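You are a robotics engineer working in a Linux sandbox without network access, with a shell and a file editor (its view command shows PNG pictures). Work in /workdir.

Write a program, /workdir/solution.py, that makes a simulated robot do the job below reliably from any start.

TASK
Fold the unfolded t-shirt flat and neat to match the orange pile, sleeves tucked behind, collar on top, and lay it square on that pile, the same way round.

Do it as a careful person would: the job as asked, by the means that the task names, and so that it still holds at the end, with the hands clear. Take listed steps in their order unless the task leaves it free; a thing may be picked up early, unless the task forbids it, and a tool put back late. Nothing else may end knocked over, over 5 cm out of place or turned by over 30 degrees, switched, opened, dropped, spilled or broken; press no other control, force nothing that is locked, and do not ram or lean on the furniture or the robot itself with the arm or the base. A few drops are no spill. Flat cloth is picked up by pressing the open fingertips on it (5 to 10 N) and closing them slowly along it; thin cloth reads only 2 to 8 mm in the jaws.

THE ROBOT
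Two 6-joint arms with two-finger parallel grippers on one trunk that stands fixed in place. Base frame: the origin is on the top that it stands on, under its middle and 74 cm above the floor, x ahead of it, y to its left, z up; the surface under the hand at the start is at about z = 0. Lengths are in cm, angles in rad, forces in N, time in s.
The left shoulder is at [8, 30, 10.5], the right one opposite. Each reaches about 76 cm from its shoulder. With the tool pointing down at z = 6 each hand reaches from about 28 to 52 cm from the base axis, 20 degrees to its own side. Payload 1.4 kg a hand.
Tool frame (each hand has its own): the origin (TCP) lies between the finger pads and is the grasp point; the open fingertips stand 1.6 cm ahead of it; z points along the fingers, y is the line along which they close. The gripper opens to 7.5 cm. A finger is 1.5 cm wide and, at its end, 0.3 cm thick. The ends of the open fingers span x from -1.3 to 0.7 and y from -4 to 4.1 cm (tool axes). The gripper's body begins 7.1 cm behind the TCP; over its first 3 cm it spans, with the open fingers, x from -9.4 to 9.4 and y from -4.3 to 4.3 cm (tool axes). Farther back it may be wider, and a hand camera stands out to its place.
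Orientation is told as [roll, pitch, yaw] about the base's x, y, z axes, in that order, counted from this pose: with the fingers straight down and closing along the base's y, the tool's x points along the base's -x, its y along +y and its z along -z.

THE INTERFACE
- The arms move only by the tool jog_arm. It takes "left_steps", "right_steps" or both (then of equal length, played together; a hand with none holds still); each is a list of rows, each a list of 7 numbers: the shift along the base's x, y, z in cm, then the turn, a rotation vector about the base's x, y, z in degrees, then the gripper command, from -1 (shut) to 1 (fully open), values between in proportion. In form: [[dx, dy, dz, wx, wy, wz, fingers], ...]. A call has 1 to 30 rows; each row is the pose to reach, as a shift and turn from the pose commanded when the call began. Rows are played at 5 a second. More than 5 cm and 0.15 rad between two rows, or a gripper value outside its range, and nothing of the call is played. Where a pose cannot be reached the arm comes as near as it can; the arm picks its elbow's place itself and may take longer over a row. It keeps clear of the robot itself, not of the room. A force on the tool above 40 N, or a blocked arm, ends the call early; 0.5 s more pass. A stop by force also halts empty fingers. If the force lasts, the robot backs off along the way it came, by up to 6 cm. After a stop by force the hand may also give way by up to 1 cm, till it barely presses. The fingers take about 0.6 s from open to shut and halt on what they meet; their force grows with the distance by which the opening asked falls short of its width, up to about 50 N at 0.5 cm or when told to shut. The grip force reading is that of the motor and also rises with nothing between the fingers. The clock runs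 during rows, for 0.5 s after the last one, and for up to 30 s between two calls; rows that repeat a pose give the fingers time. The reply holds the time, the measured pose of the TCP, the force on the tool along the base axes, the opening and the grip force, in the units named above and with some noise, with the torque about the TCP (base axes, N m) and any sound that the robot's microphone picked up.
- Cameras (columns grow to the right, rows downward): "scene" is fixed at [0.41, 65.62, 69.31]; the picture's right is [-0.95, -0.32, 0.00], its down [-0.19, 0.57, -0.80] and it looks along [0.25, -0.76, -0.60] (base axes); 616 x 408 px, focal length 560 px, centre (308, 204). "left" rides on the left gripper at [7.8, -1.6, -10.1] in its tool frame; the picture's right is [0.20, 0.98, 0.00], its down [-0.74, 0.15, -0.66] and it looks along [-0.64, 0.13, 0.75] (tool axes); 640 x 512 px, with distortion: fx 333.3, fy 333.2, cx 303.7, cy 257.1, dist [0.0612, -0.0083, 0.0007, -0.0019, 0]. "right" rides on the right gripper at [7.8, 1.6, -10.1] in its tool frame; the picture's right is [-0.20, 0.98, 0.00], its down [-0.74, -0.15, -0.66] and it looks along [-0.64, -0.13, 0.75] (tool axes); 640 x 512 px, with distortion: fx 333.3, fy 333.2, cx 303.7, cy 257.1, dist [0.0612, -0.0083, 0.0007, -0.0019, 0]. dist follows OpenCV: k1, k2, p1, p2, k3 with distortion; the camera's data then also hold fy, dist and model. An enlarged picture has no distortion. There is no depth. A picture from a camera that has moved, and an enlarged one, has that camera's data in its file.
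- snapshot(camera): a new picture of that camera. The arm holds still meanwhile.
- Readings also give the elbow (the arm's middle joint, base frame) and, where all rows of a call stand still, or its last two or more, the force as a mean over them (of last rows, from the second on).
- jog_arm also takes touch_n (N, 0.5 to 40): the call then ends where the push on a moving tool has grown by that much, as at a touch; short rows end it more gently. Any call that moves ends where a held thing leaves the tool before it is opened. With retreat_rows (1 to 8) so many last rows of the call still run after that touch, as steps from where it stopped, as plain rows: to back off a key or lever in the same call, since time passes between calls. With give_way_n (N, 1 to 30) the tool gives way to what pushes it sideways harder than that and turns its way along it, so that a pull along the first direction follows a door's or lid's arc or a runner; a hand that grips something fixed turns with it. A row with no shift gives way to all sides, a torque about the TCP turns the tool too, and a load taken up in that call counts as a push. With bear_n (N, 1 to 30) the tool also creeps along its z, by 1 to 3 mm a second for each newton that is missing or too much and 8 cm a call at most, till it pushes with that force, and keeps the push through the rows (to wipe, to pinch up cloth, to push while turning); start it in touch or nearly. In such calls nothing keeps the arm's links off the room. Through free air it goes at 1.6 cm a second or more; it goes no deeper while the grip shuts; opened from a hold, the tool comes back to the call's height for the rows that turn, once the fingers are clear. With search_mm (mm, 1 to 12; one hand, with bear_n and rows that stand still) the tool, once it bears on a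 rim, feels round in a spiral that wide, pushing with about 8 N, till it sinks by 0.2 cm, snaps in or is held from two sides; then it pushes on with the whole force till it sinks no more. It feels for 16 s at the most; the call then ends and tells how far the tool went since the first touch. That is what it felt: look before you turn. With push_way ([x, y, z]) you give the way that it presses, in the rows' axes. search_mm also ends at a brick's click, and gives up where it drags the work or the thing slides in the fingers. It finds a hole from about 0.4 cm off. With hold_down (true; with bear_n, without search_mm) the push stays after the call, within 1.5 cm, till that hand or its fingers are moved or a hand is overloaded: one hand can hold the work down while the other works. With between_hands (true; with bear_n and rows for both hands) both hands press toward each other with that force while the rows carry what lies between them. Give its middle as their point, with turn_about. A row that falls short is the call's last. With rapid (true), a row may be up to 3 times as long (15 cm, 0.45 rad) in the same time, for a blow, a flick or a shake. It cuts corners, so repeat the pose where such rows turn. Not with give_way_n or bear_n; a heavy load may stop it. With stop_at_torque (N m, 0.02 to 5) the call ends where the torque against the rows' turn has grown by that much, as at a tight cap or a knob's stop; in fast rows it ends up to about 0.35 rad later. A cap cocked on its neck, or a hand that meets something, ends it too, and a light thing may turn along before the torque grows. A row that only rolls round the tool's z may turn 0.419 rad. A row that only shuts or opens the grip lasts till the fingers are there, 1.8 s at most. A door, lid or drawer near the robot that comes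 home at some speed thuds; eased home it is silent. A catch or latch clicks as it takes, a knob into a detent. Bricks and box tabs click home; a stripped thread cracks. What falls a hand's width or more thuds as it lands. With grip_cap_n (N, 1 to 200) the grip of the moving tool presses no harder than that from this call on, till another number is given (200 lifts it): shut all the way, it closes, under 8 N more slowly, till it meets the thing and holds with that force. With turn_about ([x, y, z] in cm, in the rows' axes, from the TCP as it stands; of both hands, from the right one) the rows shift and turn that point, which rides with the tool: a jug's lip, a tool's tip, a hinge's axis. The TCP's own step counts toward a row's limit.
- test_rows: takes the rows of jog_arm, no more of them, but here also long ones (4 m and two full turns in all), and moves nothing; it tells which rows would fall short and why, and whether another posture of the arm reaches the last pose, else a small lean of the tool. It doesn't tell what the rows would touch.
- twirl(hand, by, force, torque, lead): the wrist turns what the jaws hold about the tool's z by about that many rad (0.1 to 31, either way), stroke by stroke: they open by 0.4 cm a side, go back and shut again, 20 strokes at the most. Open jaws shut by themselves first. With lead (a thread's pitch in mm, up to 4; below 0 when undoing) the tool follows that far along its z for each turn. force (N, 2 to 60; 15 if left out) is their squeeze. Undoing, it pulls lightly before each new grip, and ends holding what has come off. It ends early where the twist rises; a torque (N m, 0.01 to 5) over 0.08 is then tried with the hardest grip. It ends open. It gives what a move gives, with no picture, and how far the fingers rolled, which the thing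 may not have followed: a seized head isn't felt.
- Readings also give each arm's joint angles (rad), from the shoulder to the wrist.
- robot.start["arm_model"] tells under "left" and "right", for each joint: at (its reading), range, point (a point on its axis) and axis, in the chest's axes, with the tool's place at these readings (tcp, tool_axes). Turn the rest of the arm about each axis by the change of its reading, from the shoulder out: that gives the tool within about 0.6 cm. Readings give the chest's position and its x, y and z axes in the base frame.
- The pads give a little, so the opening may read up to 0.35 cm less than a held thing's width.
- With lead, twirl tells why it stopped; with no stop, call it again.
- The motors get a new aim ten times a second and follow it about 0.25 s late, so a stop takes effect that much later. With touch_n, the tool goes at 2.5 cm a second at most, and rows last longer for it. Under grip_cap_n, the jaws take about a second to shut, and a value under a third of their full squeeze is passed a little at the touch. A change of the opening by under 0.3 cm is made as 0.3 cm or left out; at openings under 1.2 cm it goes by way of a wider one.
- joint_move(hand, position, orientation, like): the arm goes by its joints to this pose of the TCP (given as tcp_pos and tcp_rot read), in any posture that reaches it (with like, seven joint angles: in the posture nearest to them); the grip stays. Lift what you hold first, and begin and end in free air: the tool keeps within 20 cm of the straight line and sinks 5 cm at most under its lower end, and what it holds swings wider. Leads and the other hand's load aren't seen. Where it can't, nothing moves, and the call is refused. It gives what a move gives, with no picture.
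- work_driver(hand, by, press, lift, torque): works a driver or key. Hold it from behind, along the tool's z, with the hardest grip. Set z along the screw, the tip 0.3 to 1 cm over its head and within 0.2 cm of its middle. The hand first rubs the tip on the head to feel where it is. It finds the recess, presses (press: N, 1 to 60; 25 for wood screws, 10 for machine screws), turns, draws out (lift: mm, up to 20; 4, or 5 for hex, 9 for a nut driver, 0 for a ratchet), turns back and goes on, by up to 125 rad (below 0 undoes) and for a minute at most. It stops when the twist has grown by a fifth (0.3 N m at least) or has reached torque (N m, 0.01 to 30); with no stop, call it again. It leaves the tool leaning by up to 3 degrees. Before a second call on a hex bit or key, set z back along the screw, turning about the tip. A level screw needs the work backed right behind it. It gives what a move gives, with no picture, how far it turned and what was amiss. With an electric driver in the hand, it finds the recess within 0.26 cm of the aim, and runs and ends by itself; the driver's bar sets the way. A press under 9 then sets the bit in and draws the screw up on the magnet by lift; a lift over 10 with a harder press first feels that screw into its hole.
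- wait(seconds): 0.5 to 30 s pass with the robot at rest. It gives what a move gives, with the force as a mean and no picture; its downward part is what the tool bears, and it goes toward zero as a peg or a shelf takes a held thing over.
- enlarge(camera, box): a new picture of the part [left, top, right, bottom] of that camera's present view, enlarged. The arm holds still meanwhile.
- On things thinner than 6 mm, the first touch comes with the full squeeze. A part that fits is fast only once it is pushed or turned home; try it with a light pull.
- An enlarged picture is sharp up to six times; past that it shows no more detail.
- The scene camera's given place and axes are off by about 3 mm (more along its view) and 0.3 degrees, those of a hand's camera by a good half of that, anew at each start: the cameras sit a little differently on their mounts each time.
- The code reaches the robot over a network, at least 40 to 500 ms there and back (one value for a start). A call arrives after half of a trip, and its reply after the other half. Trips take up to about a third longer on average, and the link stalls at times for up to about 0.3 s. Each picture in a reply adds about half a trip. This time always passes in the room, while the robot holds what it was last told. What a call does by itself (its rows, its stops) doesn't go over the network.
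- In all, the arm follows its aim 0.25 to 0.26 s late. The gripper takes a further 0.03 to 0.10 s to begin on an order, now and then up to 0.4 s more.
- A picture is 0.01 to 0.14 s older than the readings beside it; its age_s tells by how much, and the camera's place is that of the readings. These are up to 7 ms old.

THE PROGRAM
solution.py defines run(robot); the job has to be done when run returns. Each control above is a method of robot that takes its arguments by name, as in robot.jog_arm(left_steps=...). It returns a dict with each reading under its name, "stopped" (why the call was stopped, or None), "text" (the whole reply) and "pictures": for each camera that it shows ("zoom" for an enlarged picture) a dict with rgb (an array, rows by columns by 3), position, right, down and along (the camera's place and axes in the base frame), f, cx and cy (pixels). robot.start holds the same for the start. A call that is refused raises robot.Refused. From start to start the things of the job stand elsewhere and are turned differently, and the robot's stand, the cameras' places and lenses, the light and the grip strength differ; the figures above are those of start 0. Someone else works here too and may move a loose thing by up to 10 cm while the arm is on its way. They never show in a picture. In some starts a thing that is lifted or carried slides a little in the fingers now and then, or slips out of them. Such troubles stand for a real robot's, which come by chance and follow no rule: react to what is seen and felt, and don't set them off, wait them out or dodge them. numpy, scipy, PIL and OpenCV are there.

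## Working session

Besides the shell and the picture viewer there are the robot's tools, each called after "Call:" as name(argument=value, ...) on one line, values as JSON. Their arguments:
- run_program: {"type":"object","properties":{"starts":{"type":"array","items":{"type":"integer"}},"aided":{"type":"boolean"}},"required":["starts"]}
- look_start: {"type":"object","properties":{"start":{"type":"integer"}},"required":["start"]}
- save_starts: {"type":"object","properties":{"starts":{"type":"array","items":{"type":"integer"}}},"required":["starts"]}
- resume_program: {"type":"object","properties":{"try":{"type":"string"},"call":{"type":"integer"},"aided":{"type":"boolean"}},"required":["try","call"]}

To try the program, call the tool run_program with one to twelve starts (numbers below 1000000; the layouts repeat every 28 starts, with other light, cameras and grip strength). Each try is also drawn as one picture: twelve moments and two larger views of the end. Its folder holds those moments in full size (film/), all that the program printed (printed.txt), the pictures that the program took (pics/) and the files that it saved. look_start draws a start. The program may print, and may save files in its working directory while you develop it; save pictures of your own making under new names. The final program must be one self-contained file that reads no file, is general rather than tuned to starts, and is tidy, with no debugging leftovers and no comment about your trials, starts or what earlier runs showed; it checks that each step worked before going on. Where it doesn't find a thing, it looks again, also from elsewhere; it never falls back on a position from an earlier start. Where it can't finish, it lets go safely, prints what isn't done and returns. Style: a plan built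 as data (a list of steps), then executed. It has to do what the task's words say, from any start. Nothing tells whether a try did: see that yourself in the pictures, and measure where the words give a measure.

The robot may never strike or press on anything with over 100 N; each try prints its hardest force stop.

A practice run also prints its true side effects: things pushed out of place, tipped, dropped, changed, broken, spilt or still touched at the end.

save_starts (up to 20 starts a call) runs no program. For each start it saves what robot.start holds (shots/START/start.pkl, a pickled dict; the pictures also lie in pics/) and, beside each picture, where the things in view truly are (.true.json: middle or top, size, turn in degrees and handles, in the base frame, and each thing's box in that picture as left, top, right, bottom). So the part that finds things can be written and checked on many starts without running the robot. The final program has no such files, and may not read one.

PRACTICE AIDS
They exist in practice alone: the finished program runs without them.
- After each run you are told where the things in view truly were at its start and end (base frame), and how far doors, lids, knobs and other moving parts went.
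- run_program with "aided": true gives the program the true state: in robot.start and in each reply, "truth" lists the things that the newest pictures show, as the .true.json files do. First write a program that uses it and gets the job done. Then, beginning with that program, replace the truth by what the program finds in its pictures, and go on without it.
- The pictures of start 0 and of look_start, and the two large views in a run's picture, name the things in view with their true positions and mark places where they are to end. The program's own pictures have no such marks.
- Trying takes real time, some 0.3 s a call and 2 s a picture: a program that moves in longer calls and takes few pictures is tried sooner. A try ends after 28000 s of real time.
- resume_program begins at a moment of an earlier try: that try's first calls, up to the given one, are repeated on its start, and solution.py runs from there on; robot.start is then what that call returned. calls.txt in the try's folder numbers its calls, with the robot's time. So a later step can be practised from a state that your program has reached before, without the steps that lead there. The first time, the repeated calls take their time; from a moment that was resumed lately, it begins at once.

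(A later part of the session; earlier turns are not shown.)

```bash
cd /workdir; wc -l src/*.py; cat src/a_kin.py src/b_arms.py
```

```text
  139 src/a_kin.py
  266 src/b_arms.py
  250 src/c_view.py
  193 src/d_table.py
   96 src/e_shirt.py
  295 src/f_job.py
   52 src/g_plan.py
   90 src/x_dev.py
 1381 total
"""Folds the crumpled t-shirt and lays it on the orange pile."""
from collections import namedtuple
from contextlib import contextmanager, suppress
from functools import cached_property

import cv2
import numpy as np
from scipy.ndimage import binary_fill_holes, map_coordinates
from scipy.optimize import least_squares
from scipy.spatial import cKDTree
from scipy.spatial.transform import Rotation as Rot


class Trouble(Exception):
    """A step did not work."""


def unit(deg):
    return np.array([np.cos(np.radians(deg)), np.sin(np.radians(deg))])


def bearing(v):
    return float(np.degrees(np.arctan2(v[1], v[0])))


def wrap(deg, period=360.0):
    return (deg + period / 2) % period - period / 2


def length(v):
    return np.linalg.norm(v, axis=-1)


def at(xy, z):
    return np.array([xy[0], xy[1], z], float)


def spun(points, deg):
    c, s = unit(deg)
    return np.asarray(points, float) @ np.array([[c, s], [-s, c]])


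def axes(close, point=(0.0, 0.0, -1.0)):
    """Tool axes with the fingers along `point`, closing as nearly as may be along the bearing `close`."""
    z = np.asarray(point, float) / length(point)
    y = at(unit(close), 0)
    y = y - z * (y @ z)
    y /= length(y)
    return np.c_[np.cross(y, z), y, z]


def turned(R, about, deg):
    return Rot.from_rotvec(np.asarray(about, float) * deg, degrees=True).as_matrix() @ R


# ------------------------------------------------------------------------------------------------ the arms

LEFT, RIGHT = "left", "right"
HANDS = (LEFT, RIGHT)
OTHER = {LEFT: RIGHT, RIGHT: LEFT}
SIDE = {LEFT: 1.0, RIGHT: -1.0}
FOOT = {h: np.array([6.0, 30.0 * SIDE[h], 10.5]) for h in HANDS}
UP = np.array([0.0, 0.0, 1.0])
DOWN = np.diag([-1.0, 1.0, -1.0])
LINKS, CRANK = np.array([26.4, 25.22, 7.4]), 0.24
TIP = np.array([4.4, 0.0, 18.23])           # the finger tips from the wrist, in tool axes
TIP_AHEAD = 1.6                             # the finger tips from the TCP
ERRORS = 12                                 # how many errors of an arm are calibrated
Q_LO = np.array([-2.51, -1.49, 0.16, -1.42, -1.47, -1.99])     # the joints' ranges, less a margin
Q_HI = np.array([2.51, 2.01, 2.93, 1.42, 1.47, 1.99])
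# Balls (x, y, z, radius) that fill the left hand, from the finger tips in tool axes; the right one is its mirror image.
HAND_BALLS = np.array([[-4.4, 0, -18.2, 3.6], [-4.4, 0, -13.5, 3.4], [-7.5, 3, -9.5, 2.6], [-7.5, -3, -9.5, 2.6],
                       [-2, 3, -9.2, 2.6], [-2, -3, -9.2, 2.6], [4, -0.8, -12.2, 1.6], [8.5, -1.7, -12.3, 2.1],
                       [-1.2, 2.6, -6.2, 2.0], [-1.2, -2.6, -6.2, 2.0], [-0.6, 2.0, -3.3, 1.4], [-0.6, -2.0, -3.3, 1.4],
                       [-0.3, 1.6, -0.9, 0.9], [-0.3, -1.6, -0.9, 0.9]])
RADII = np.r_[4.5, 4.0, 4.0, 5.0, 5.0, 4.0, 4.0, 4.0, 3.9, HAND_BALLS[:, 3]]
IS_FINGER = np.arange(len(RADII)) >= len(RADII) - 6


def wrist_axes(W):
    """Tool axes in the arm's own plane for rows of (pitch, roll, spin)."""
    return Rot.from_euler("YXZ", W).as_matrix() @ DOWN


class Arm:
    """One arm's kinematics. `error` holds by how much its six joints are misread, and shifts of its hand and foot."""

    def __init__(self, h):
        self.h, self.foot, self.error = h, FOOT[h], np.zeros(ERRORS)

    def chain(self, Q):
        """Shoulder, elbow and both wrist joints; the slopes of the links; the turn of the arm's plane."""
        slope = np.c_[Q[:, 1], Q[:, 1] + Q[:, 2] - CRANK, Q[:, 1:4].sum(1)]
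        plane = Rot.from_euler("z", Q[:, :1]).as_matrix()
        out = plane[:, None, :, 0]
        limbs = (np.sin(slope)[..., None] * out + np.cos(slope)[..., None] * UP) * LINKS[:, None]
        return self.foot + np.cumsum(np.concatenate([2 * out, limbs], 1), 1), slope, plane

    def pose(self, Q, error=None):
        """The true finger tips and tool axes for joint readings, or for rows of readings or of errors."""
        error = self.error if error is None else error
        true = Q + error[..., :6]
        rows = np.atleast_2d(true)
        joints, slope, plane = self.chain(rows)
        R = plane @ wrist_axes(np.c_[slope[:, 2] - np.pi, rows[:, 4:]])
        tip = joints[:, 3] + R @ TIP + (plane @ error[..., 6:9, None])[..., 0] + error[..., 9:]
        return (tip, R) if true.ndim == 2 else (tip[0], R[0])

    def read_pose(self, Q):
        return self.pose(Q, np.zeros(ERRORS))

    def balls(self, Q):
        """The middles of balls that fill the arm and its hand, for rows of joint readings."""
        Q = np.atleast_2d(Q)
        joints, slope, plane = self.chain(Q + self.error[:6])
        shoulder, elbow, fore, wrist = joints.transpose(1, 0, 2)
        toward = lambda angle: np.sin(angle)[:, None] * plane[:, :, 0] + np.cos(angle)[:, None] * UP
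        crank = elbow + 6.0 * toward(slope[:, 1] - 1.33)
        arm = [shoulder, (2 * shoulder + elbow) / 3, (shoulder + 2 * elbow) / 3, elbow, (2 * crank + elbow) / 3,
               (2 * crank + fore) / 3, (crank + 2 * fore) / 3, fore, wrist + 6.0 * toward(slope[:, 2] - np.pi / 2)]
        tip, R = self.pose(Q)
        hand = tip[:, None] + (HAND_BALLS[:, :3] * [1, SIDE[self.h], 1]) @ R.transpose(0, 2, 1)
        return np.concatenate([np.stack(arm, 1), hand], 1)

    def joints_for(self, tip, W):
        """Joint readings that put the finger tips at `tip` for rows of wrist angles, and by how much they fall short."""
        offset = wrist_axes(W) @ TIP + self.error[6:9]
        d = tip - self.foot - self.error[9:]
        far = np.hypot(d[0], d[1])
        aside = np.arcsin(np.clip(offset[:, 1] / far, -1, 1))
        last = W[:, 0] + np.pi
        r = far * np.cos(aside) - offset[:, 0] - 2.0 - LINKS[2] * np.sin(last)
        z = d[2] - offset[:, 2] - LINKS[2] * np.cos(last)
        c = np.clip((r * r + z * z - LINKS[0] ** 2 - LINKS[1] ** 2) / (2 * LINKS[0] * LINKS[1]), -1, 1)
        bend = np.arccos(c)
        lift = np.arctan2(r, z) - np.arctan2(LINKS[1] * np.sin(bend), LINKS[0] + LINKS[1] * c)
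        Q = np.c_[np.arctan2(d[1], d[0]) - aside, lift, bend + CRANK, last - lift - bend - CRANK, W[:, 1:]]
        short = np.maximum(0, np.hypot(r, z) + 0.6 - LINKS[0] - LINKS[1]) + np.maximum(0, np.abs(offset[:, 1]) + 1 - far)
        return Q - self.error[:6], short


# How much it matters that a hand keeps its x, y and z axes: one from which cloth hangs may spin, or hinge along an edge.
FIRM, LOOSE, HINGED = (0.0, 1.0, 1.0), (0.0, 0.05, 1.0), (2.0, 0.0, 0.3)


class Arms:
    """Plans and plays the moves of both arms, clear of each other and of the room."""

    def __init__(self, robot):
        self.robot, self.last = robot, robot.start
        self.arm = {h: Arm(h) for h in HANDS}
        self.gap = {h: 7.5 for h in HANDS}
        self.walls = (70.0, -44.0)           # largest x, smallest y
        self.room = None                     # tells how far points are from the things that stand on the table
        self.rng = np.random.default_rng(0)

    def joints(self, h):
        j = self.last[h + "_joint angles"]
        return np.array([-SIDE[h] * j[0], j[1], j[3], j[4], SIDE[h] * (j[5] - np.pi / 2), SIDE[h] * j[6]])

    def pose(self, h):
        return self.arm[h].pose(self.joints(h))

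    def tip(self, h):
        return self.pose(h)[0]

    def balls(self, h, q=None):
        return self.arm[h].balls(self.joints(h) if q is None else q)[0]

    def holds(self, h):
        return self.gap[h] == 0 and self.last[h + "_finger_gap"] > 0.1

    def crowding(self, balls, others):
        """By how many cm, summed, each row of balls comes too near the room or the other arm."""
        x, y, z = balls[:, 1:].transpose(2, 0, 1)
        r = RADII[1:]
        short = np.maximum(0, r + 1.2 - z) * ~IS_FINGER[1:] + np.maximum(0, x + r + 1 - self.walls[0])
        short += np.maximum(0, self.walls[1] + r + 1 - y) + np.maximum(0, r + 7 - np.hypot(np.maximum(x, 0), y))
        if self.room:
            air = self.room(balls[:, 1:]) - r + IS_FINGER[1:] * 0.8
            short += 0.3 * np.maximum(0, 2.5 - air) + 2 * np.maximum(0, 1.0 - air)
        own = length(balls[:, 9:, None] - balls[:, None, :3]) - RADII[9:, None] - RADII[:3]
        apart = length(balls[:, :, None] - others) - RADII[:, None] - RADII
        return short.sum(1) + np.maximum(0, 1.0 - own.min((1, 2))) + 2 * np.maximum(0, 3.0 - apart.min((1, 2)))

    def solve(self, h, tip, want, others=None, near=None, level=False, stiff=FIRM):
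        """Joint angles that bring the finger tips to `tip` with axes like `want`; also their cost and their fault."""
        arm, others = self.arm[h], self.balls(OTHER[h]) if others is None else others
        if near is None:
            best = Rot.from_matrix(turned(want, UP, -bearing(tip - arm.foot)) @ DOWN).as_euler("YXZ")
        else:
            true = near + arm.error[:6]
            best = np.r_[true[1:4].sum() - np.pi, true[4:]]
        for spread in (0.6, 0.4, 0.2, 0.1, 0.04, 0.015) if near is None else (0.2, 0.1, 0.04, 0.015):
            W = best + np.r_[np.zeros((1, 3)), self.rng.standard_normal((140, 3)) * spread]
            W[:, 1:] = np.clip(W[:, 1:] - arm.error[4:6], Q_LO[4:], Q_HI[4:]) + arm.error[4:6]
            Q, fault = arm.joints_for(tip, W)
            fault += 20 * np.maximum(0, np.maximum(Q_LO - Q, Q - Q_HI)).sum(1)
            fault += self.crowding(arm.balls(Q), others)
            R = arm.pose(Q)[1]
            cost = fault + (1 - (R * want).sum(1)) @ stiff
            if level:
                cost += 60 * R[:, 2, 1] ** 2
            if near is not None:
                cost += 0.1 * ((Q - near) ** 2).sum(1)
            i = int(np.argmin(cost))
            best = W[i]
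        return np.clip(Q[i], Q_LO - 0.02, Q_HI + 0.02), cost[i], fault[i]

    def jog(self, rows, **options):
        steps = {h + "_steps": np.array(r, float).tolist() for h, r in rows.items()}
        self.last = self.robot.jog_arm(**steps, **options)

    def rows(self, h, Q):
        """Rows for jog_arm from where the hand is through the joint angles Q, each within the allowed step."""
        tip0, R0 = self.arm[h].read_pose(self.joints(h))
        shift, turn, rows = np.zeros(3), Rot.identity(), []
        for tip, R in zip(*self.arm[h].read_pose(Q)):
            step = tip - tip0 - TIP_AHEAD * (R[:, 2] - R0[:, 2]) - shift
            shift = shift + step * min(1, 4.9 / max(length(step), 1e-9))
            step = (Rot.from_matrix(R @ R0.T) * turn.inv()).as_rotvec()
            turn = Rot.from_rotvec(step * min(1, 0.148 / max(length(step), 1e-9))) * turn
            rows.append([*shift, *turn.as_rotvec(degrees=True), self.gap[h] / 3.75 - 1])
        return rows

    def play(self, paths, speed, hold=0, **options):
        """Moves through rows of joint angles, cut into even steps, at `speed` cm/s at most. False if it was stopped."""
        ways = {h: np.vstack([self.joints(h), Q]) for h, Q in paths.items()}
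        n = len(next(iter(ways.values())))
        along = lambda Q, t: np.stack([np.interp(t, np.arange(n), q) for q in Q.T], 1)
        fine = np.linspace(0, n - 1, 12 * (n - 1) + 1)
        need = np.full(len(fine) - 1, 1e-6)
        for h, Q in ways.items():
            tip, R = self.arm[h].pose(along(Q, fine))
            turn = Rot.from_matrix(R[1:] @ R[:-1].transpose(0, 2, 1)).magnitude()
            need = np.maximum(need, np.maximum(length(np.diff(tip, axis=0)) * 5 / speed, turn / 0.135))
        clock = np.r_[0, np.cumsum(need)]
        times = np.interp(np.linspace(0, clock[-1], int(np.ceil(clock[-1])) + 1)[1:], clock, fine)
        times = np.r_[times, times[-1:].repeat(hold)]
        for part in np.array_split(times, int(np.ceil(len(times) / 30))):
            self.jog({h: self.rows(h, along(Q, part)) for h, Q in ways.items()}, **options)
            if self.last["stopped"]:
                return False
        return True

    def route(self, keys, start=None, stiff=FIRM):
        """Joint angles along straight lines through keys {hand: (tip, axes)}, and the worst fault on the way."""
        q = {h: self.joints(h) for h in HANDS} | (start or {})
        was = {h: self.arm[h].pose(q[h]) for h in keys[0]}
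        paths, worst = {h: [] for h in was}, 0.0
        for key in keys:
            spin = {h: Rot.from_matrix(key[h][1] @ was[h][1].T).as_rotvec() for h in was}
            n = int(max(max(length(key[h][0] - was[h][0]) / 6, length(spin[h]) / 0.4) for h in was)) + 1
            for t in np.arange(1, n + 1) / n:
                for h, (tip, R) in was.items():
                    want = Rot.from_rotvec(spin[h] * t).as_matrix() @ R
                    q[h], _, fault = self.solve(h, tip + t * (key[h][0] - tip), want,
                                                self.balls(OTHER[h], q[OTHER[h]]), q[h], stiff=stiff)
                    paths[h].append(q[h])
                worst = max(worst, fault)
            was = key
        return paths, worst

    def carry(self, keys, speed=15.0, hold=0, stiff=FIRM, **options):
        paths, worst = self.route(keys, stiff=stiff)
        if worst > 4.0:
            raise Trouble("a move would not keep clear")
        if not self.play(paths, speed, hold, **options):
            raise Trouble("a move was stopped: " + str(self.last["stopped"]))
        if any(length(self.tip(h) - self.arm[h].pose(Q[-1])[0]) > 4.0 for h, Q in paths.items()):
            raise Trouble("a move fell short")

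    def reach(self, h, goal, speed=24.0, hold=0):
        """Goes by the joints through free air, by way of one more posture where the direct way is not clear."""
        arm, start, others = self.arm[h], self.joints(h), self.balls(OTHER[h])
        ends = arm.pose(np.array([start, goal]))[0]
        t = np.linspace(0, 1, 9)[1:, None]
        vias = np.r_[np.zeros((1, 6)), self.rng.standard_normal((150, 6)) * [0.4, 0.4, 0.4, 0.4, 0.2, 0.1]]
        vias = np.clip((start + goal) / 2 + vias, Q_LO, Q_HI)
        costs = []
        for via in vias:
            Q = np.r_[start + t * (via - start), via + t * (goal - via)]
            tips = arm.pose(Q)[0]
            floor = np.minimum((ends[:, 2] - 1 + 0.7 * length(tips[:, None, :2] - ends[:, :2])).min(1), TRAVEL_HEIGHT)
            fault = (self.crowding(arm.balls(Q), others) + np.maximum(0, floor - tips[:, 2])).sum()
            costs.append(fault + 3 * (length(via - start) + length(goal - via)))
            if fault == 0 and len(costs) == 1:
                break
        if not self.play({h: [vias[int(np.argmin(costs))], goal]}, speed, hold):
            raise Trouble("the arm was stopped on its way")

    def go(self, h, tip, close, point=(0.0, 0.0, -1.0), hold=0):
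        options = [self.solve(h, np.asarray(tip, float), axes(c, point)) for c in (close, close + 180)]
        self.reach(h, min(options, key=lambda o: o[1])[0], hold=hold)

    def park(self, h):
        self.go(h, (32, 36 * SIDE[h], 22), 90)

    def open(self, hands, gap=3.0):
        self.gap.update({h: gap for h in hands})
        self.jog({h: [[0, 0, 0, 0, 0, 0, gap / 3.75 - 1]] for h in hands})

    def shift(self, hands, by, speed=15.0):
        self.carry([{h: (self.tip(h) + by, self.pose(h)[1]) for h in hands}], speed)

    def let_go(self, hands, up=9.0, gap=3.0):
        self.open(hands, gap)
        self.shift(hands, UP * up, 20.0)

    def release(self):
        """Sets down what the hands hold, opens them, and takes them up and apart, as far as that can be done."""
        holding = [h for h in HANDS if self.holds(h)]
        with self.heedless():
            with suppress(Trouble, self.robot.Refused):
                if holding:
                    self.shift(holding, UP * min(0, TUB_HEIGHT + 2 - min(self.tip(h)[2] for h in holding)))
            for h in HANDS:
                with suppress(Trouble, self.robot.Refused):
                    self.open([h], 4.0)
                    if self.tip(h)[2] < TRAVEL_HEIGHT:
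                        self.shift([h], UP * 9)
        with suppress(Trouble, self.robot.Refused):
            self.park(RIGHT)

    @contextmanager
    def heedless(self):
        """Lets the hands come as near to the things on the table as they are told."""
        room, self.room = self.room, None
        try:
            yield
        finally:
            self.room = room

    def grasp_plan(self, h, tip, close, later=None, others=None, point=-UP):
        """Cost, fault and posture of the best pinch that closes along `close` and can go on to a (place, bearing)."""
        options, spin = [], 0.0
        if later:
            spin = wrap(later[1] - close) - bearing(later[0] - FOOT[h][:2]) + bearing(tip - FOOT[h])
        for c in (close, close + 180):
            q, cost, fault = self.solve(h, tip, axes(c, point), others, level=True)
            options.append((cost + max(0, abs(q[5] + np.radians(spin)) - 1.7), fault, q))
        return min(options, key=lambda o: o[0])

    def pair_plan(self, spots):
        """Postures in which both hands pinch their (place, closing bearing) at once, leaning apart if they are close."""
        across, plans = at(spots[LEFT][0] - spots[RIGHT][0], 0), []
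        for lean in (0.5, 0.3, 0.1, 0.75) if length(across) < 20 else (0.0,):
            q, costs, faults, others = {}, {}, {}, np.full((len(RADII), 3), 500.0)
            for h in (RIGHT, LEFT, RIGHT):
                point = (lean if h == RIGHT else -0.5 * (lean > 0)) * across / length(across) - UP
                costs[h], faults[h], q[h] = self.grasp_plan(h, at(spots[h][0], 1.2), *spots[h][1:], others=others, point=point)
                others = self.balls(h, q[h])
            plans.append((sum(costs.values()) + (lean - 0.5) ** 2, max(faults.values()), q))
            if plans[-1][0] < 0.1:
                break
        return min(plans, key=lambda plan: plan[0])

    def hover(self, postures, gap, height=7.0):
        """Brings open hands down from above to these postures."""
        for h, q in postures.items():
            tip, R = self.arm[h].pose(q)
            self.gap[h] = gap
            self.reach(h, self.solve(h, tip + UP * height, R, near=q)[0])
        self.play({h: [q] for h, q in postures.items()}, 12.0, hold=1)

    def pinch(self, spots, gap=3.5, z=0.0):
        """Pinches cloth at spots {hand: (place, closing bearing)}, pressing on it as the fingers shut."""
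        if len(spots) == 2:
            _, fault, postures = self.pair_plan(spots)
        else:
            (h, spot), = spots.items()
            _, fault, q = self.grasp_plan(h, at(spot[0], z + 1.2), *spot[1:])
            postures = {h: q}
        if fault > 1.5:
            raise Trouble("the place to pinch is out of reach")
        for wider in (0.0, 0.8, 1.6):
            empty = {h: postures[h] for h in HANDS if h in postures and not self.holds(h)}
            self.hover(empty, gap + wider, 3.0 if wider else 7.0)
            self.press_and_shut(list(empty))
            if all(self.holds(h) for h in postures):
                return
            self.open([h for h in postures if not self.holds(h)], gap + wider)
        raise Trouble("the pinch caught nothing")

    def press_and_shut(self, hands, force=7.0):
        steps = [1.0] * 5 + [0.75, 0.5, 0.0]
        rows = {h: [[0, 0, 0, 0, 0, 0, self.gap[h] * s / 3.75 - 1] for s in steps] for h in hands}
        self.jog(rows, bear_n=force, push_way=[0, 0, -1])
        self.gap.update({h: 0 for h in hands})

    def spread_out(self, hands, gap, force=3.0):
        """Undoes a pinch: presses the cloth down, opens the fingers along it, and lifts them."""
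        self.jog({h: [[0, 0, 0, 0, 0, 0, g / 3.75 - 1] for g in [0] * 6 + [gap]] for h in hands},
                 bear_n=force, push_way=[0, 0, -1])
        self.gap.update({h: gap for h in hands})
        self.shift(hands, UP * 9, 12.0)

    def swung(self, h, tip):
        """The finger tips at `tip`, with the axes that the hand has there if its wrist stays as it is."""
        was, R = self.pose(h)
        return tip, turned(R, UP, bearing(tip - FOOT[h]) - bearing(was - FOOT[h]))


TUB_HEIGHT = 7.0
TRAVEL_HEIGHT = 12.0
```

```bash
cd /workdir; cat src/c_view.py src/d_table.py
```

```text
# ------------------------------------------------------------------------------------------------ pictures

CAMERA_AT = np.array([7.8, -1.6, -11.7])    # the left hand's camera from the finger tips, and its right, down and along
CAMERA_AXES = np.array([[0.202, 0.979, 0.0], [-0.738, 0.152, -0.657], [-0.643, 0.133, 0.754]])
# Where the nearly shut left hand hides its own camera's view, in focal lengths from the picture's centre.
FINGERS = np.array([(-0.09, -0.21), (0.09, -0.21), (0.46, 0.24), (0.48, 0.44), (0.68, 0.5), (0.75, 0.9), (-0.75, 0.9),
                    (-0.66, 0.5), (-0.53, 0.3), (-0.45, 0.17)])
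LOOKING_GAP = 1.3
CELL, MAP_LO, MAP_SHAPE = 0.2, np.array([-8.0, -66.0]), (410, 850)
GRID = MAP_LO + CELL * np.stack(np.indices(MAP_SHAPE), -1)


def sample(image, xy, order=1):
    """Values of a map of the table at places in cm."""
    return map_coordinates(image, np.moveaxis((xy - MAP_LO) / CELL, -1, 0), order=order, mode="nearest")


def blur(image, cm):
    return cv2.GaussianBlur(image.astype(np.float32), (0, 0), cm / CELL)


def depth(mask):
    """How far each cell lies inside the mask, in cm."""
    return cv2.distanceTransform(mask.astype(np.uint8), cv2.DIST_L2, 5) * CELL


def grown(mask, cm):
    return depth(~mask) <= cm if cm > 0 else depth(mask) > -cm


def blobs(mask, least):
    """The connected parts of a mask with at least that many square cm, largest first."""
    _, labels, stats, _ = cv2.connectedComponentsWithStats(mask.astype(np.uint8))
    order = 1 + np.argsort(-stats[1:, 4])
    return [labels == i for i in order if stats[i, 4] * CELL ** 2 >= least]


class Picture:
    """A picture, its colours sorted into table, orange cloth and the rest, and the place of its camera."""

    def __init__(self, data, arm=None, q=None):
        self.data, self.arm, self.q = data, arm, q
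        self.rgb = cv2.GaussianBlur(data["rgb"].astype(np.float32), (0, 0), 0.8) + 2
        red, yellow = (np.log(self.rgb[..., i] / self.rgb[..., i + 1]) for i in (0, 1))
        light = self.rgb[..., 0]
        woody = (np.abs(red - 0.22) < 0.14) & (np.abs(yellow - 0.37) < 0.13) & (light > 70)
        hue = [np.median(c[woody]) for c in (red, yellow, light)] if woody.sum() > 3000 else (0.22, 0.36, 160.0)
        self.wood = (np.abs(red - hue[0]) < 0.09) & (np.abs(yellow - hue[1] - 0.03) < 0.12) & (light > 0.5 * hue[2])
        self.orange = np.clip(0.5 + (red - hue[0] - 0.2) / 0.4, 0, 1) * (yellow > 0.12 + 0.3 * red) * (light > 35)
        self.clear = np.ones(light.shape, np.uint8)
        if arm:
            cv2.fillPoly(self.clear, [np.int32((FINGERS * [SIDE[arm.h], 1]) * data["f"] + [data["cx"], data["cy"]])], 0)
        self.light = np.log(self.rgb.mean(2))
        self.place(arm.error if arm else np.zeros(6))

    def placings(self, errors):
        """The camera's place and axes for rows of errors: of the arm that carries it, or else of its mount."""
        eye, read = self.data["position"], np.array([self.data[k] for k in ("right", "down", "along")])
        if not self.arm:
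            return eye + errors[:, 3:], read @ Rot.from_rotvec(errors[:, :3]).as_matrix()
        tip, R = self.arm.read_pose(self.q)
        tips, turn = self.arm.pose(self.q, errors)
        return tips + turn @ (R.T @ (eye - tip)), read @ R @ turn.transpose(0, 2, 1)

    def place(self, error):
        self.error = error
        self.eye, self.axes = (a[0] for a in self.placings(error[None]))

    def hide(self, balls, radii):
        """Marks the parts of the picture that these balls of the arms hide."""
        for u, v, ahead, r in zip(*self.pixels(balls), (balls - self.eye) @ self.axes[2], radii):
            if ahead > 2 * r and u != -9:
                cv2.circle(self.clear, (int(u), int(v)), int(self.data["f"] * (r + 1.5) / ahead), 0, -1)

    def rays(self, xy):
        return (np.c_[xy, np.zeros(len(xy))] - self.eye) @ self.axes.T

    def landings(self, rays, errors):
        """Where rays of the camera meet the table, for each row of errors."""
        eye, frame = self.placings(errors)
        d = rays @ frame
        return eye[:, None, :2] - d[..., :2] * eye[:, None, 2:] / np.minimum(d[..., 2:], -1)

    def pixels(self, points):
        d = (points - self.eye).astype(np.float32) @ self.axes.T.astype(np.float32)
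        x, y = (d[..., i] / np.maximum(d[..., 2], 1e-2) for i in (0, 1))
        k1, k2, p1, p2, _ = map(float, self.data.get("dist", np.zeros(5)))
        r = np.minimum(x * x + y * y, 3)
        s = 1 + r * (k1 + k2 * r)
        u = self.data["cx"] + self.data["f"] * (x * s + 2 * p1 * x * y + p2 * (r + 2 * x * x))
        v = self.data["cy"] + self.data.get("fy", self.data["f"]) * (y * s + 2 * p2 * x * y + p1 * (r + 2 * y * y))
        return np.where(r < 3, u, -9).astype(np.float32), np.where(r < 3, v, -9).astype(np.float32)

    def from_above(self, *layers, z=0.0):
        """The layers as maps of the level plane at height z."""
        u, v = self.pixels(np.dstack([GRID, np.full(MAP_SHAPE, z)]))
        return [cv2.remap(layer.astype(np.float32), u, v, cv2.INTER_LINEAR) for layer in layers]

    def grain(self):
        """The grain of the wood as a map, and where it shows."""
        light, wood = self.from_above(self.light, self.wood)
        wood = grown(wood > 0.9, -0.6) & (length(GRID - self.eye[:2]) < 2.2 * self.eye[2])
        fine, broad = (blur(light * wood, cm) / (blur(wood, cm) + 1e-6) for cm in (0.2, 0.9))
        wood = grown(wood, -0.5)
        return np.clip(fine - broad, -0.06, 0.06) * wood, wood

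    @cached_property
    def spots(self):
        """Rays to spots of bare table, in no order, and the grain there."""
        grain, wood = self.grain()
        some = np.random.default_rng(0).permutation(np.count_nonzero(wood))[::5]
        return self.rays(GRID[wood][some]), grain[wood][some]


class Grain:
    """A map of the table's grain. Laying a hand's pictures onto it tells where that hand truly is."""

    def __init__(self, pictures):
        self.total, self.count = np.zeros(MAP_SHAPE, np.float32), np.zeros(MAP_SHAPE, np.float32)
        self.rng = np.random.default_rng(1)
        for picture in pictures:
            self.add(picture)

    def add(self, picture):
        grain, wood = picture.grain()
        self.total += grain
        self.count += wood
        self.mean, self.known = self.total / np.maximum(self.count, 1), np.minimum(self.count, 1)

    def overlap(self, picture):
        rays, grain = picture.spots
        inside = sample(self.known, picture.landings(rays, picture.error[None])[0], 0) > 0
        return rays[inside], grain[inside]

    def fit(self, pictures, around, spread, tries):
        """The error of the arm, within `spread` of `around`, that lays the pictures best; also how well."""
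        spots = [(p, *self.overlap(p)) for p in pictures]
        spots = [s for s in spots if len(s[1]) > 500]
        if not spots:
            return around, 0.0

        def compare(x, n, order=1):
            n //= len(spots)
            places = np.concatenate([p.landings(rays[:n], around + x @ spread) for p, rays, _ in spots], 1)
            seen = np.concatenate([grain[:n] for _, _, grain in spots])
            return sample(self.mean, places, order), seen * sample(self.known, places, order)

        def likeness(x, n, order=1):
            a, b = compare(x, n, order)
            return (a * b).sum(1) / np.sqrt((a * a).sum(1) * (b * b).sum(1) + 1e-9)

        def misfit(x):
            return np.c_[np.subtract(*compare(x, 3000)) / 0.04, x]

        guesses = np.r_[np.zeros((1, len(spread))), self.rng.standard_normal((tries, len(spread)))]
        rough = np.concatenate([likeness(g, 700, 0) for g in np.array_split(guesses, 1 + tries // 500)])
        fits = np.array([descend(misfit, g) for g in guesses[np.argsort(-rough)[:1 + tries // 500]]])
        scores = likeness(fits, 3000)
        return around + fits[np.argmax(scores)] @ spread, float(scores.max())

    def align(self, picture, wide=1.0):
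        """Corrects the place of one picture; False if it does not lie well on the map."""
        picture.place(picture.arm.error)
        error, score = self.fit([picture], picture.arm.error, POSTURE_ERROR * wide, int(300 * wide ** 2))
        if score > 0.8:
            picture.place(error)
        return score > 0.8


POSTURE_ERROR = np.diag([0.004, 0.004, 0.005, 0.008, 0.008, 0.008, 0.25, 0.25, 0.25, 0, 0, 0])[:9]
MOUNT_ERROR = np.array([0.005, 0.005, 0.005, 0.4, 0.4, 0.4])


def descend(misfit, x, rounds=8):
    """Least squares by Gauss-Newton steps; `misfit` takes rows of unknowns."""
    for _ in range(rounds):
        r = misfit(x + np.r_[np.zeros((1, len(x))), 0.02 * np.eye(len(x))])
        J = (r[1:] - r[0]) / 0.02
        x = x - np.linalg.solve(J @ J.T, J @ r[0])
    return x


def arm_error_spread(arm):
    """How the errors of an arm are spread: several degrees at the wrist, but under a cm at the finger tips."""
    q = np.array([0, 0.6, 1.3, 1.24, 0, 0])
    sizes = np.r_[np.radians([1.2, 1.4, 1.4, 3.0, 2.4, 3.2]), 0.25, 0.2, 0.25, 0.5, 0.35, 0.35]
    moves = (arm.pose(q, np.diag(sizes) * 0.01)[0] - arm.read_pose(q)[0]) / 0.01 / [1.0, 0.6, 0.6]
    return np.linalg.cholesky(np.linalg.inv(np.eye(ERRORS) + moves @ moves.T)).T * sizes


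def calibrate(arms, scenes, pictures):
    """Finds the errors of both arms and of the scene camera from pictures of the table. Returns the grain's map."""
    spread, grain = arm_error_spread(arms[0]), Grain(scenes)
    own = {arm: slice(6 + i * ERRORS, 6 + (i + 1) * ERRORS) for i, arm in enumerate(arms)}
    for arm in arms:
        taken = [p for p in pictures if p.arm is arm]
        seeds = [np.zeros(ERRORS)] + [grain.fit([p], np.zeros(ERRORS), spread, 1500)[0] for p in taken]
        arm.error = max((grain.fit(taken, seed, 0.5 * spread, 1000) for seed in seeds), key=lambda fit: fit[1])[0]
    for wide in (2.0, 1.5, 1.0):
        ties = [(p, grain.overlap(p)[0][:40]) for p in pictures if grain.align(p, wide)]
        if min(sum(p.arm is arm for p, _ in ties) for arm in arms) < 2:
            raise Trouble("the hands' pictures do not match the scene camera's")
        ties = [(p, rays, scenes[0].rays(p.landings(rays, p.error[None])[0])) for p, rays in ties]

        def misfit(x):
            apart = [p.landings(rays, x[:, own[p.arm]] @ spread)
                     - scenes[0].landings(seen, x[:, :6] * MOUNT_ERROR) for p, rays, seen in ties]
            apart = [d.reshape(len(x), -1) / max(0.5, 1.6 * np.sqrt(np.mean(d[0] ** 2))) for d in apart]
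            return np.concatenate(apart + [x], 1)

        x = descend(misfit, np.zeros(6 + 2 * ERRORS))
        for arm in arms:
            arm.error = x[own[arm]] @ spread
        for scene in scenes:
            scene.place(x[:6] * MOUNT_ERROR)
        grain = Grain(scenes)
    for picture in sorted(pictures, key=lambda p: -len(grain.overlap(p)[0])):
        if grain.align(picture) or len(grain.overlap(picture)[0]) <= 500:
            grain.add(picture)
    return grain


def view_posture(arms, h, places, side=None):
    """A posture from which the hand's camera sees as many of the places on the table as steeply as may be."""
    arm, others, mirror = arms.arm[h], arms.balls(OTHER[h]), np.array([1, SIDE[h], 1])
    points = np.c_[places, np.zeros(len(places))][arms.rng.permutation(len(places))[:80]]
    window = np.zeros((200, 200), np.uint8)
    window[27:173, 13:187] = 1
    cv2.fillPoly(window, [np.int32(100 + 100 * FINGERS * mirror[1::-1])], 0)
    window = 1 / (1 + np.exp(-(depth(window > 0) - depth(window == 0)) / CELL / 2 + 2))
    found = []
    for sign in (1, 0, -1) if side is None else (side,):
        mean = np.array([np.radians(bearing(places.mean(0) - arm.foot[:2])), 0, 1.3, 1.4, -0.4 * sign, 1.5 * sign])
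        spread = np.array([0.5, 0.3, 0.4, 0.2, 0.4, 0.4])
        for _ in range(10):
            Q = np.clip(mean + spread * arms.rng.standard_normal((300, 6)), Q_LO + 0.02, Q_HI - 0.02)
            Q[:, 1] = np.maximum(Q[:, 1], -0.35)
            tip, R = arm.pose(Q)
            rays = points - (tip + R @ (CAMERA_AT * mirror))[:, None]
            d = rays @ R @ (CAMERA_AXES * mirror).T
            u, v = np.clip(100 + 100 * d[..., :2] / np.maximum(d[..., 2:], 1), 0, 199).astype(int).transpose(2, 0, 1)
            slant = length(rays[..., :2]) / np.maximum(-rays[..., 2], 1)
            cost = -100 * (window[v, u] * np.exp(-0.5 * slant ** 2)).mean(1) + 0.5 * length(Q - arms.joints(h))
            cost += 5 * (np.maximum(0, 18 - tip[:, 2]) + arms.crowding(arm.balls(Q), others))
            order = np.argsort(cost)[:25]
            mean, spread = Q[order].mean(0), Q[order].std(0) * 1.3 + 1e-3
        found.append((cost[order[0]], Q[order[0]]))
    return min(found, key=lambda f: f[0])[1]


# ------------------------------------------------------------------------------------------------ the table

PILE_HEIGHT = 4.2
# For each picture of the survey: the hand, the middle and size of what it looks at, and the side that its camera is on.
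SURVEY = [(LEFT, (52, 55), (30, 56), None), (LEFT, (22, 62), (34, 44), None), (RIGHT, (50, 0), (30, 50), 0),
          (RIGHT, (50, 5), (30, 36), 1), (RIGHT, (50, 0), (30, 36), -1), (RIGHT, (46, -2), None, 0),
          (RIGHT, (22, -14), (28, 50), None), (LEFT, (22, 48), (32, 40), None), (LEFT, (26, 12), (30, 50), None),
          (LEFT, (50, 10), (30, 50), 0), (LEFT, (48, 5), (30, 36), 1), (LEFT, (48, 15), (30, 36), -1),
          (LEFT, (46, 12), None, 0), (LEFT, (46, 12), None, 1), (LEFT, (46, 12), None, -1)]


def filled(polygon):
    """The cells inside a polygon."""
    corners = np.int32(np.round((polygon - MAP_LO)[:, ::-1] / CELL * 16))
    return cv2.fillPoly(np.zeros(MAP_SHAPE, np.uint8), [corners], 1, shift=4) > 0


def outline(mask):
    contours = cv2.findContours(mask.astype(np.uint8), cv2.RETR_EXTERNAL, cv2.CHAIN_APPROX_NONE)[0]
    return MAP_LO + CELL * max(contours, key=len)[:, 0, ::-1]


def area(mask):
    return np.count_nonzero(mask) * CELL ** 2


def see_through(pictures, z):
    """The cells of the level z through which some picture shows bare table."""
    clear = np.zeros(MAP_SHAPE, bool)
    for p in pictures:
        wood = p.from_above(p.wood, z=z)[0] > 0.9
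        clear |= grown(grown(wood, -0.6), 0.6) & (length(GRID - p.eye[:2]) < 2 * (p.eye[2] - z))
    return grown(grown(grown(clear, 1.0), -4.5), 3.5)


class Box:
    """A rectangle on the table: its middle, the bearing of its length, and its length and width."""

    def __init__(self, middle, heading, size):
        self.middle, self.heading, self.size = np.asarray(middle, float), heading, np.asarray(size, float)

    @classmethod
    def around(cls, mask, toward):
        """The box whose sides fit the mask's outline best, headed as nearly as may be to the bearing `toward`."""
        edge = outline(mask)

        def sides(heading):
            points = spun(edge, -heading)
            lo, hi = np.percentile(points, [6, 94], axis=0)
            return np.minimum(np.minimum(np.abs(points - lo), np.abs(points - hi)).min(1), 1.0).mean(), heading, lo, hi

        _, heading, lo, hi = min((sides(toward + turn) for turn in np.arange(-45, 45, 0.5)), key=lambda s: s[0])
        return cls(spun((lo + hi) / 2, heading), heading, hi - lo)

    def outside(self, points):
        """Places given along and across the box, in the base frame."""
        return self.middle + spun(points, self.heading)

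    def inside(self, points):
        return spun(points - self.middle, -self.heading)

    def corners(self):
        return self.outside(np.array([(1, 1), (1, -1), (-1, -1), (-1, 1)]) * self.size / 2)

    def cells(self, margin=0.0):
        return filled(Box(self.middle, self.heading, self.size + 2 * margin).corners())


class View:
    """The level plane at height z, put together from pictures; each place mostly from the one that sees it steepest."""

    def __init__(self, pictures, z=0.5):
        total, weight = 0.0, np.full(MAP_SHAPE, 1e-12)
        for p in pictures:
            colours, clear = p.from_above(np.dstack([p.data["rgb"], p.orange]), p.clear, z=z)
            w = np.minimum(depth(clear > 0.9), 3.0) * np.exp(-4 * (length(GRID - p.eye[:2]) / (p.eye[2] - z)) ** 2)
            total, weight = total + colours * w[..., None], weight + w
        self.rgb, self.seen = total[..., :3] / weight[..., None], weight > 0.015
        self.orange = (total[..., 3] / weight > 0.5) & self.seen
        self.cloth = grown(grown(binary_fill_holes(self.orange), -0.5), 0.5)
        self.print = self.cloth & ~self.orange & self.seen & (self.rgb[..., 1] > 0.7 * self.rgb[..., 0])


class Table:
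    """Looks at the table with the hands' cameras, and keeps track of where it is bare and where the pile lies."""

    def __init__(self, arms):
        self.arms, self.grain, self.pile = arms, None, None
        self.clearance = None                # how far each place lies from the things on the table

    def snapshot(self, h):
        arms = self.arms
        picture = Picture(arms.robot.snapshot(camera=h)["pictures"][h], arms.arm[h], arms.joints(h))
        if self.grain:
            self.grain.align(picture)
        picture.hide(np.r_[arms.balls(OTHER[h]), arms.balls(h)[:4]], np.r_[RADII, RADII[:4]])
        return picture

    def picture_from(self, h, q):
        self.arms.gap[h] = LOOKING_GAP
        self.arms.reach(h, q, hold=2)
        return self.snapshot(h)

    def survey(self):
        """Calibrates the arms, maps the bare table, and finds the pile. Returns where the shirt lies."""
        arms, pictures, scenes = self.arms, [], []
        self.grain = None
        for i, (h, middle, size, side) in enumerate(SURVEY):
            if size:
                q = view_posture(arms, h, GRID[Box(middle, 0, size).cells()], side)
            else:
                q = arms.solve(h, at(middle, 17), axes(90 + 80 * side + bearing(middle - FOOT[h][:2])))[0]
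            pictures.append(self.picture_from(h, q))
            if h == RIGHT and SURVEY[i + 1][0] == LEFT:
                arms.park(RIGHT)
            if i % 6 == 1 or i == len(SURVEY) - 1:
                scenes.append(Picture(arms.robot.snapshot(camera="scene")["pictures"]["scene"]))
        self.grain = calibrate([arms.arm[h] for h in HANDS], scenes, pictures)
        view = View(pictures, PILE_HEIGHT)
        found = sorted(blobs(view.cloth, 80)[:2], key=lambda b: area(b & view.print))
        if len(found) < 2:
            raise Trouble("the shirt and the pile are not both in sight")
        self.pile = Box.around(found[1], bearing(GRID[found[1]].mean(0) - GRID[found[1] & view.print].mean(0)))
        self.map_room(*(see_through(scenes + pictures, z) for z in (0.0, TUB_HEIGHT - 0.5)))
        return GRID[found[0]].mean(0)

    def map_room(self, bare, open_above):
        """Keeps where the table is bare, and where nothing stands as high as a tub."""
        self.arms.walls = (np.percentile(GRID[bare][:, 0], 99.5) - 1, np.percentile(GRID[bare][:, 1], 0.5) - 2)
        open_above = open_above | self.pile.cells(2.5) | (GRID[..., 0] > self.arms.walls[0] - 12)
        self.clearance, from_tubs = depth(bare & open_above) - depth(~(bare & open_above)), depth(open_above)
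        self.arms.room = lambda points: np.min(
            [np.hypot(np.maximum(sample(apart, points[..., :2]), 0), np.maximum(points[..., 2] - height, 0))
             for apart, height in ((self.clearance, PILE_HEIGHT - 1), (from_tubs, TUB_HEIGHT + 0.5))], 0)

    def find(self, guess, z, apart_from=None):
        """Takes pictures until the cloth that lies near the cells `guess` is wholly in them.

        Returns their view of the level z, the cloth's silhouette in it, and the pictures."""
        pictures, wanted = [], guess
        for _ in range(6):
            pictures.append(self.picture_from(LEFT, view_posture(self.arms, LEFT, GRID[wanted])))
            view = View(pictures, z)
            found = blobs(view.cloth if apart_from is None else view.cloth & ~apart_from, 80)
            found = [b for b in found if area(b & grown(guess, 4.0 * len(pictures))) > 40]
            wanted = (grown(found[0], 1.0) if found else grown(guess, 4.0 * len(pictures))) & ~view.seen
            if found and area(wanted) < 0.5:
                return view, found[0], pictures
            wanted = grown(wanted, 3.0) | (guess & ~view.seen) if wanted.any() else guess
        raise Trouble("the cloth that was looked for is not in sight")

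    def find_shirt(self, guess, z=0.6):
        return self.find(guess, z, self.pile.cells(3.0))[:2]

    def find_stack(self, guess, height, apart_from=None):
        """A view of the top of a flat-sided stack, and the place that the stack takes."""
        view, top, pictures = self.find(guess.cells(5.0), height, apart_from)
        foot = View(pictures, 0.0)
        return view, blobs(top & (foot.cloth | ~foot.seen), 0)[0]

    def find_pile(self):
        view, mask = self.find_stack(self.pile, PILE_HEIGHT)
        if area(view.print & mask) < 5:
            raise Trouble("the pile's print does not show")
        box = Box.around(mask, bearing(GRID[mask].mean(0) - GRID[view.print & mask].mean(0)))
        self.pile = Box(box.outside((0, -0.3)), box.heading + 1, box.size)

    def flaws(self, box, view, mask, slack=0.0):
        """In what a folded shirt with this silhouette is not neat, or not like those of the pile."""
        emblem, larger = box.inside(GRID[view.print & mask]), box.size - self.pile.size
        shows = len(emblem) * CELL ** 2 > 12
        checks = {"size": larger.min() > -1.4 and larger.max() < 2.3 + slack,
                  "shape": area(mask & box.cells()) > 0.88 * box.size.prod()
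                  and (np.abs(box.inside(outline(mask))) - box.size / 2).max() < 2.0,
                  "collar": shows and box.size[0] / 2 - emblem[:, 0].mean() > 10.8,
                  "print": shows and abs(emblem[:, 1].mean()) < 2.3 and emblem[:, 0].mean() < 1}
        return [name for name, good in checks.items() if not good]

    def place(self, footprint, reaches, headings):
        """The frame in which a footprint lies clearest of things, with each (hands, point, distance) in free reach."""
        origins = GRID[100:390:5, 250:650:5].reshape(-1, 1, 2)
        options = []
        for heading in headings:
            clearance = sample(self.clearance, origins + spun(footprint, heading))
            cost = np.maximum(0, 4 - clearance.min(1)) ** 2 + 0.001 * (heading - np.mean(headings)) ** 2
            for hands, point, most in reaches:
                spot = origins[:, 0] + spun(point, heading)
                far = np.min([length(spot - FOOT[h][:2]) for h in hands], 0)
                cost += (np.maximum(0, [far + 3 - most, 21 - far, 6 - sample(self.clearance, spot)]) ** 2).sum(0)
            options.append((cost.min(), Box(origins[np.argmin(cost), 0], heading, (0, 0))))
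        return min(options, key=lambda o: o[0])[1]
```

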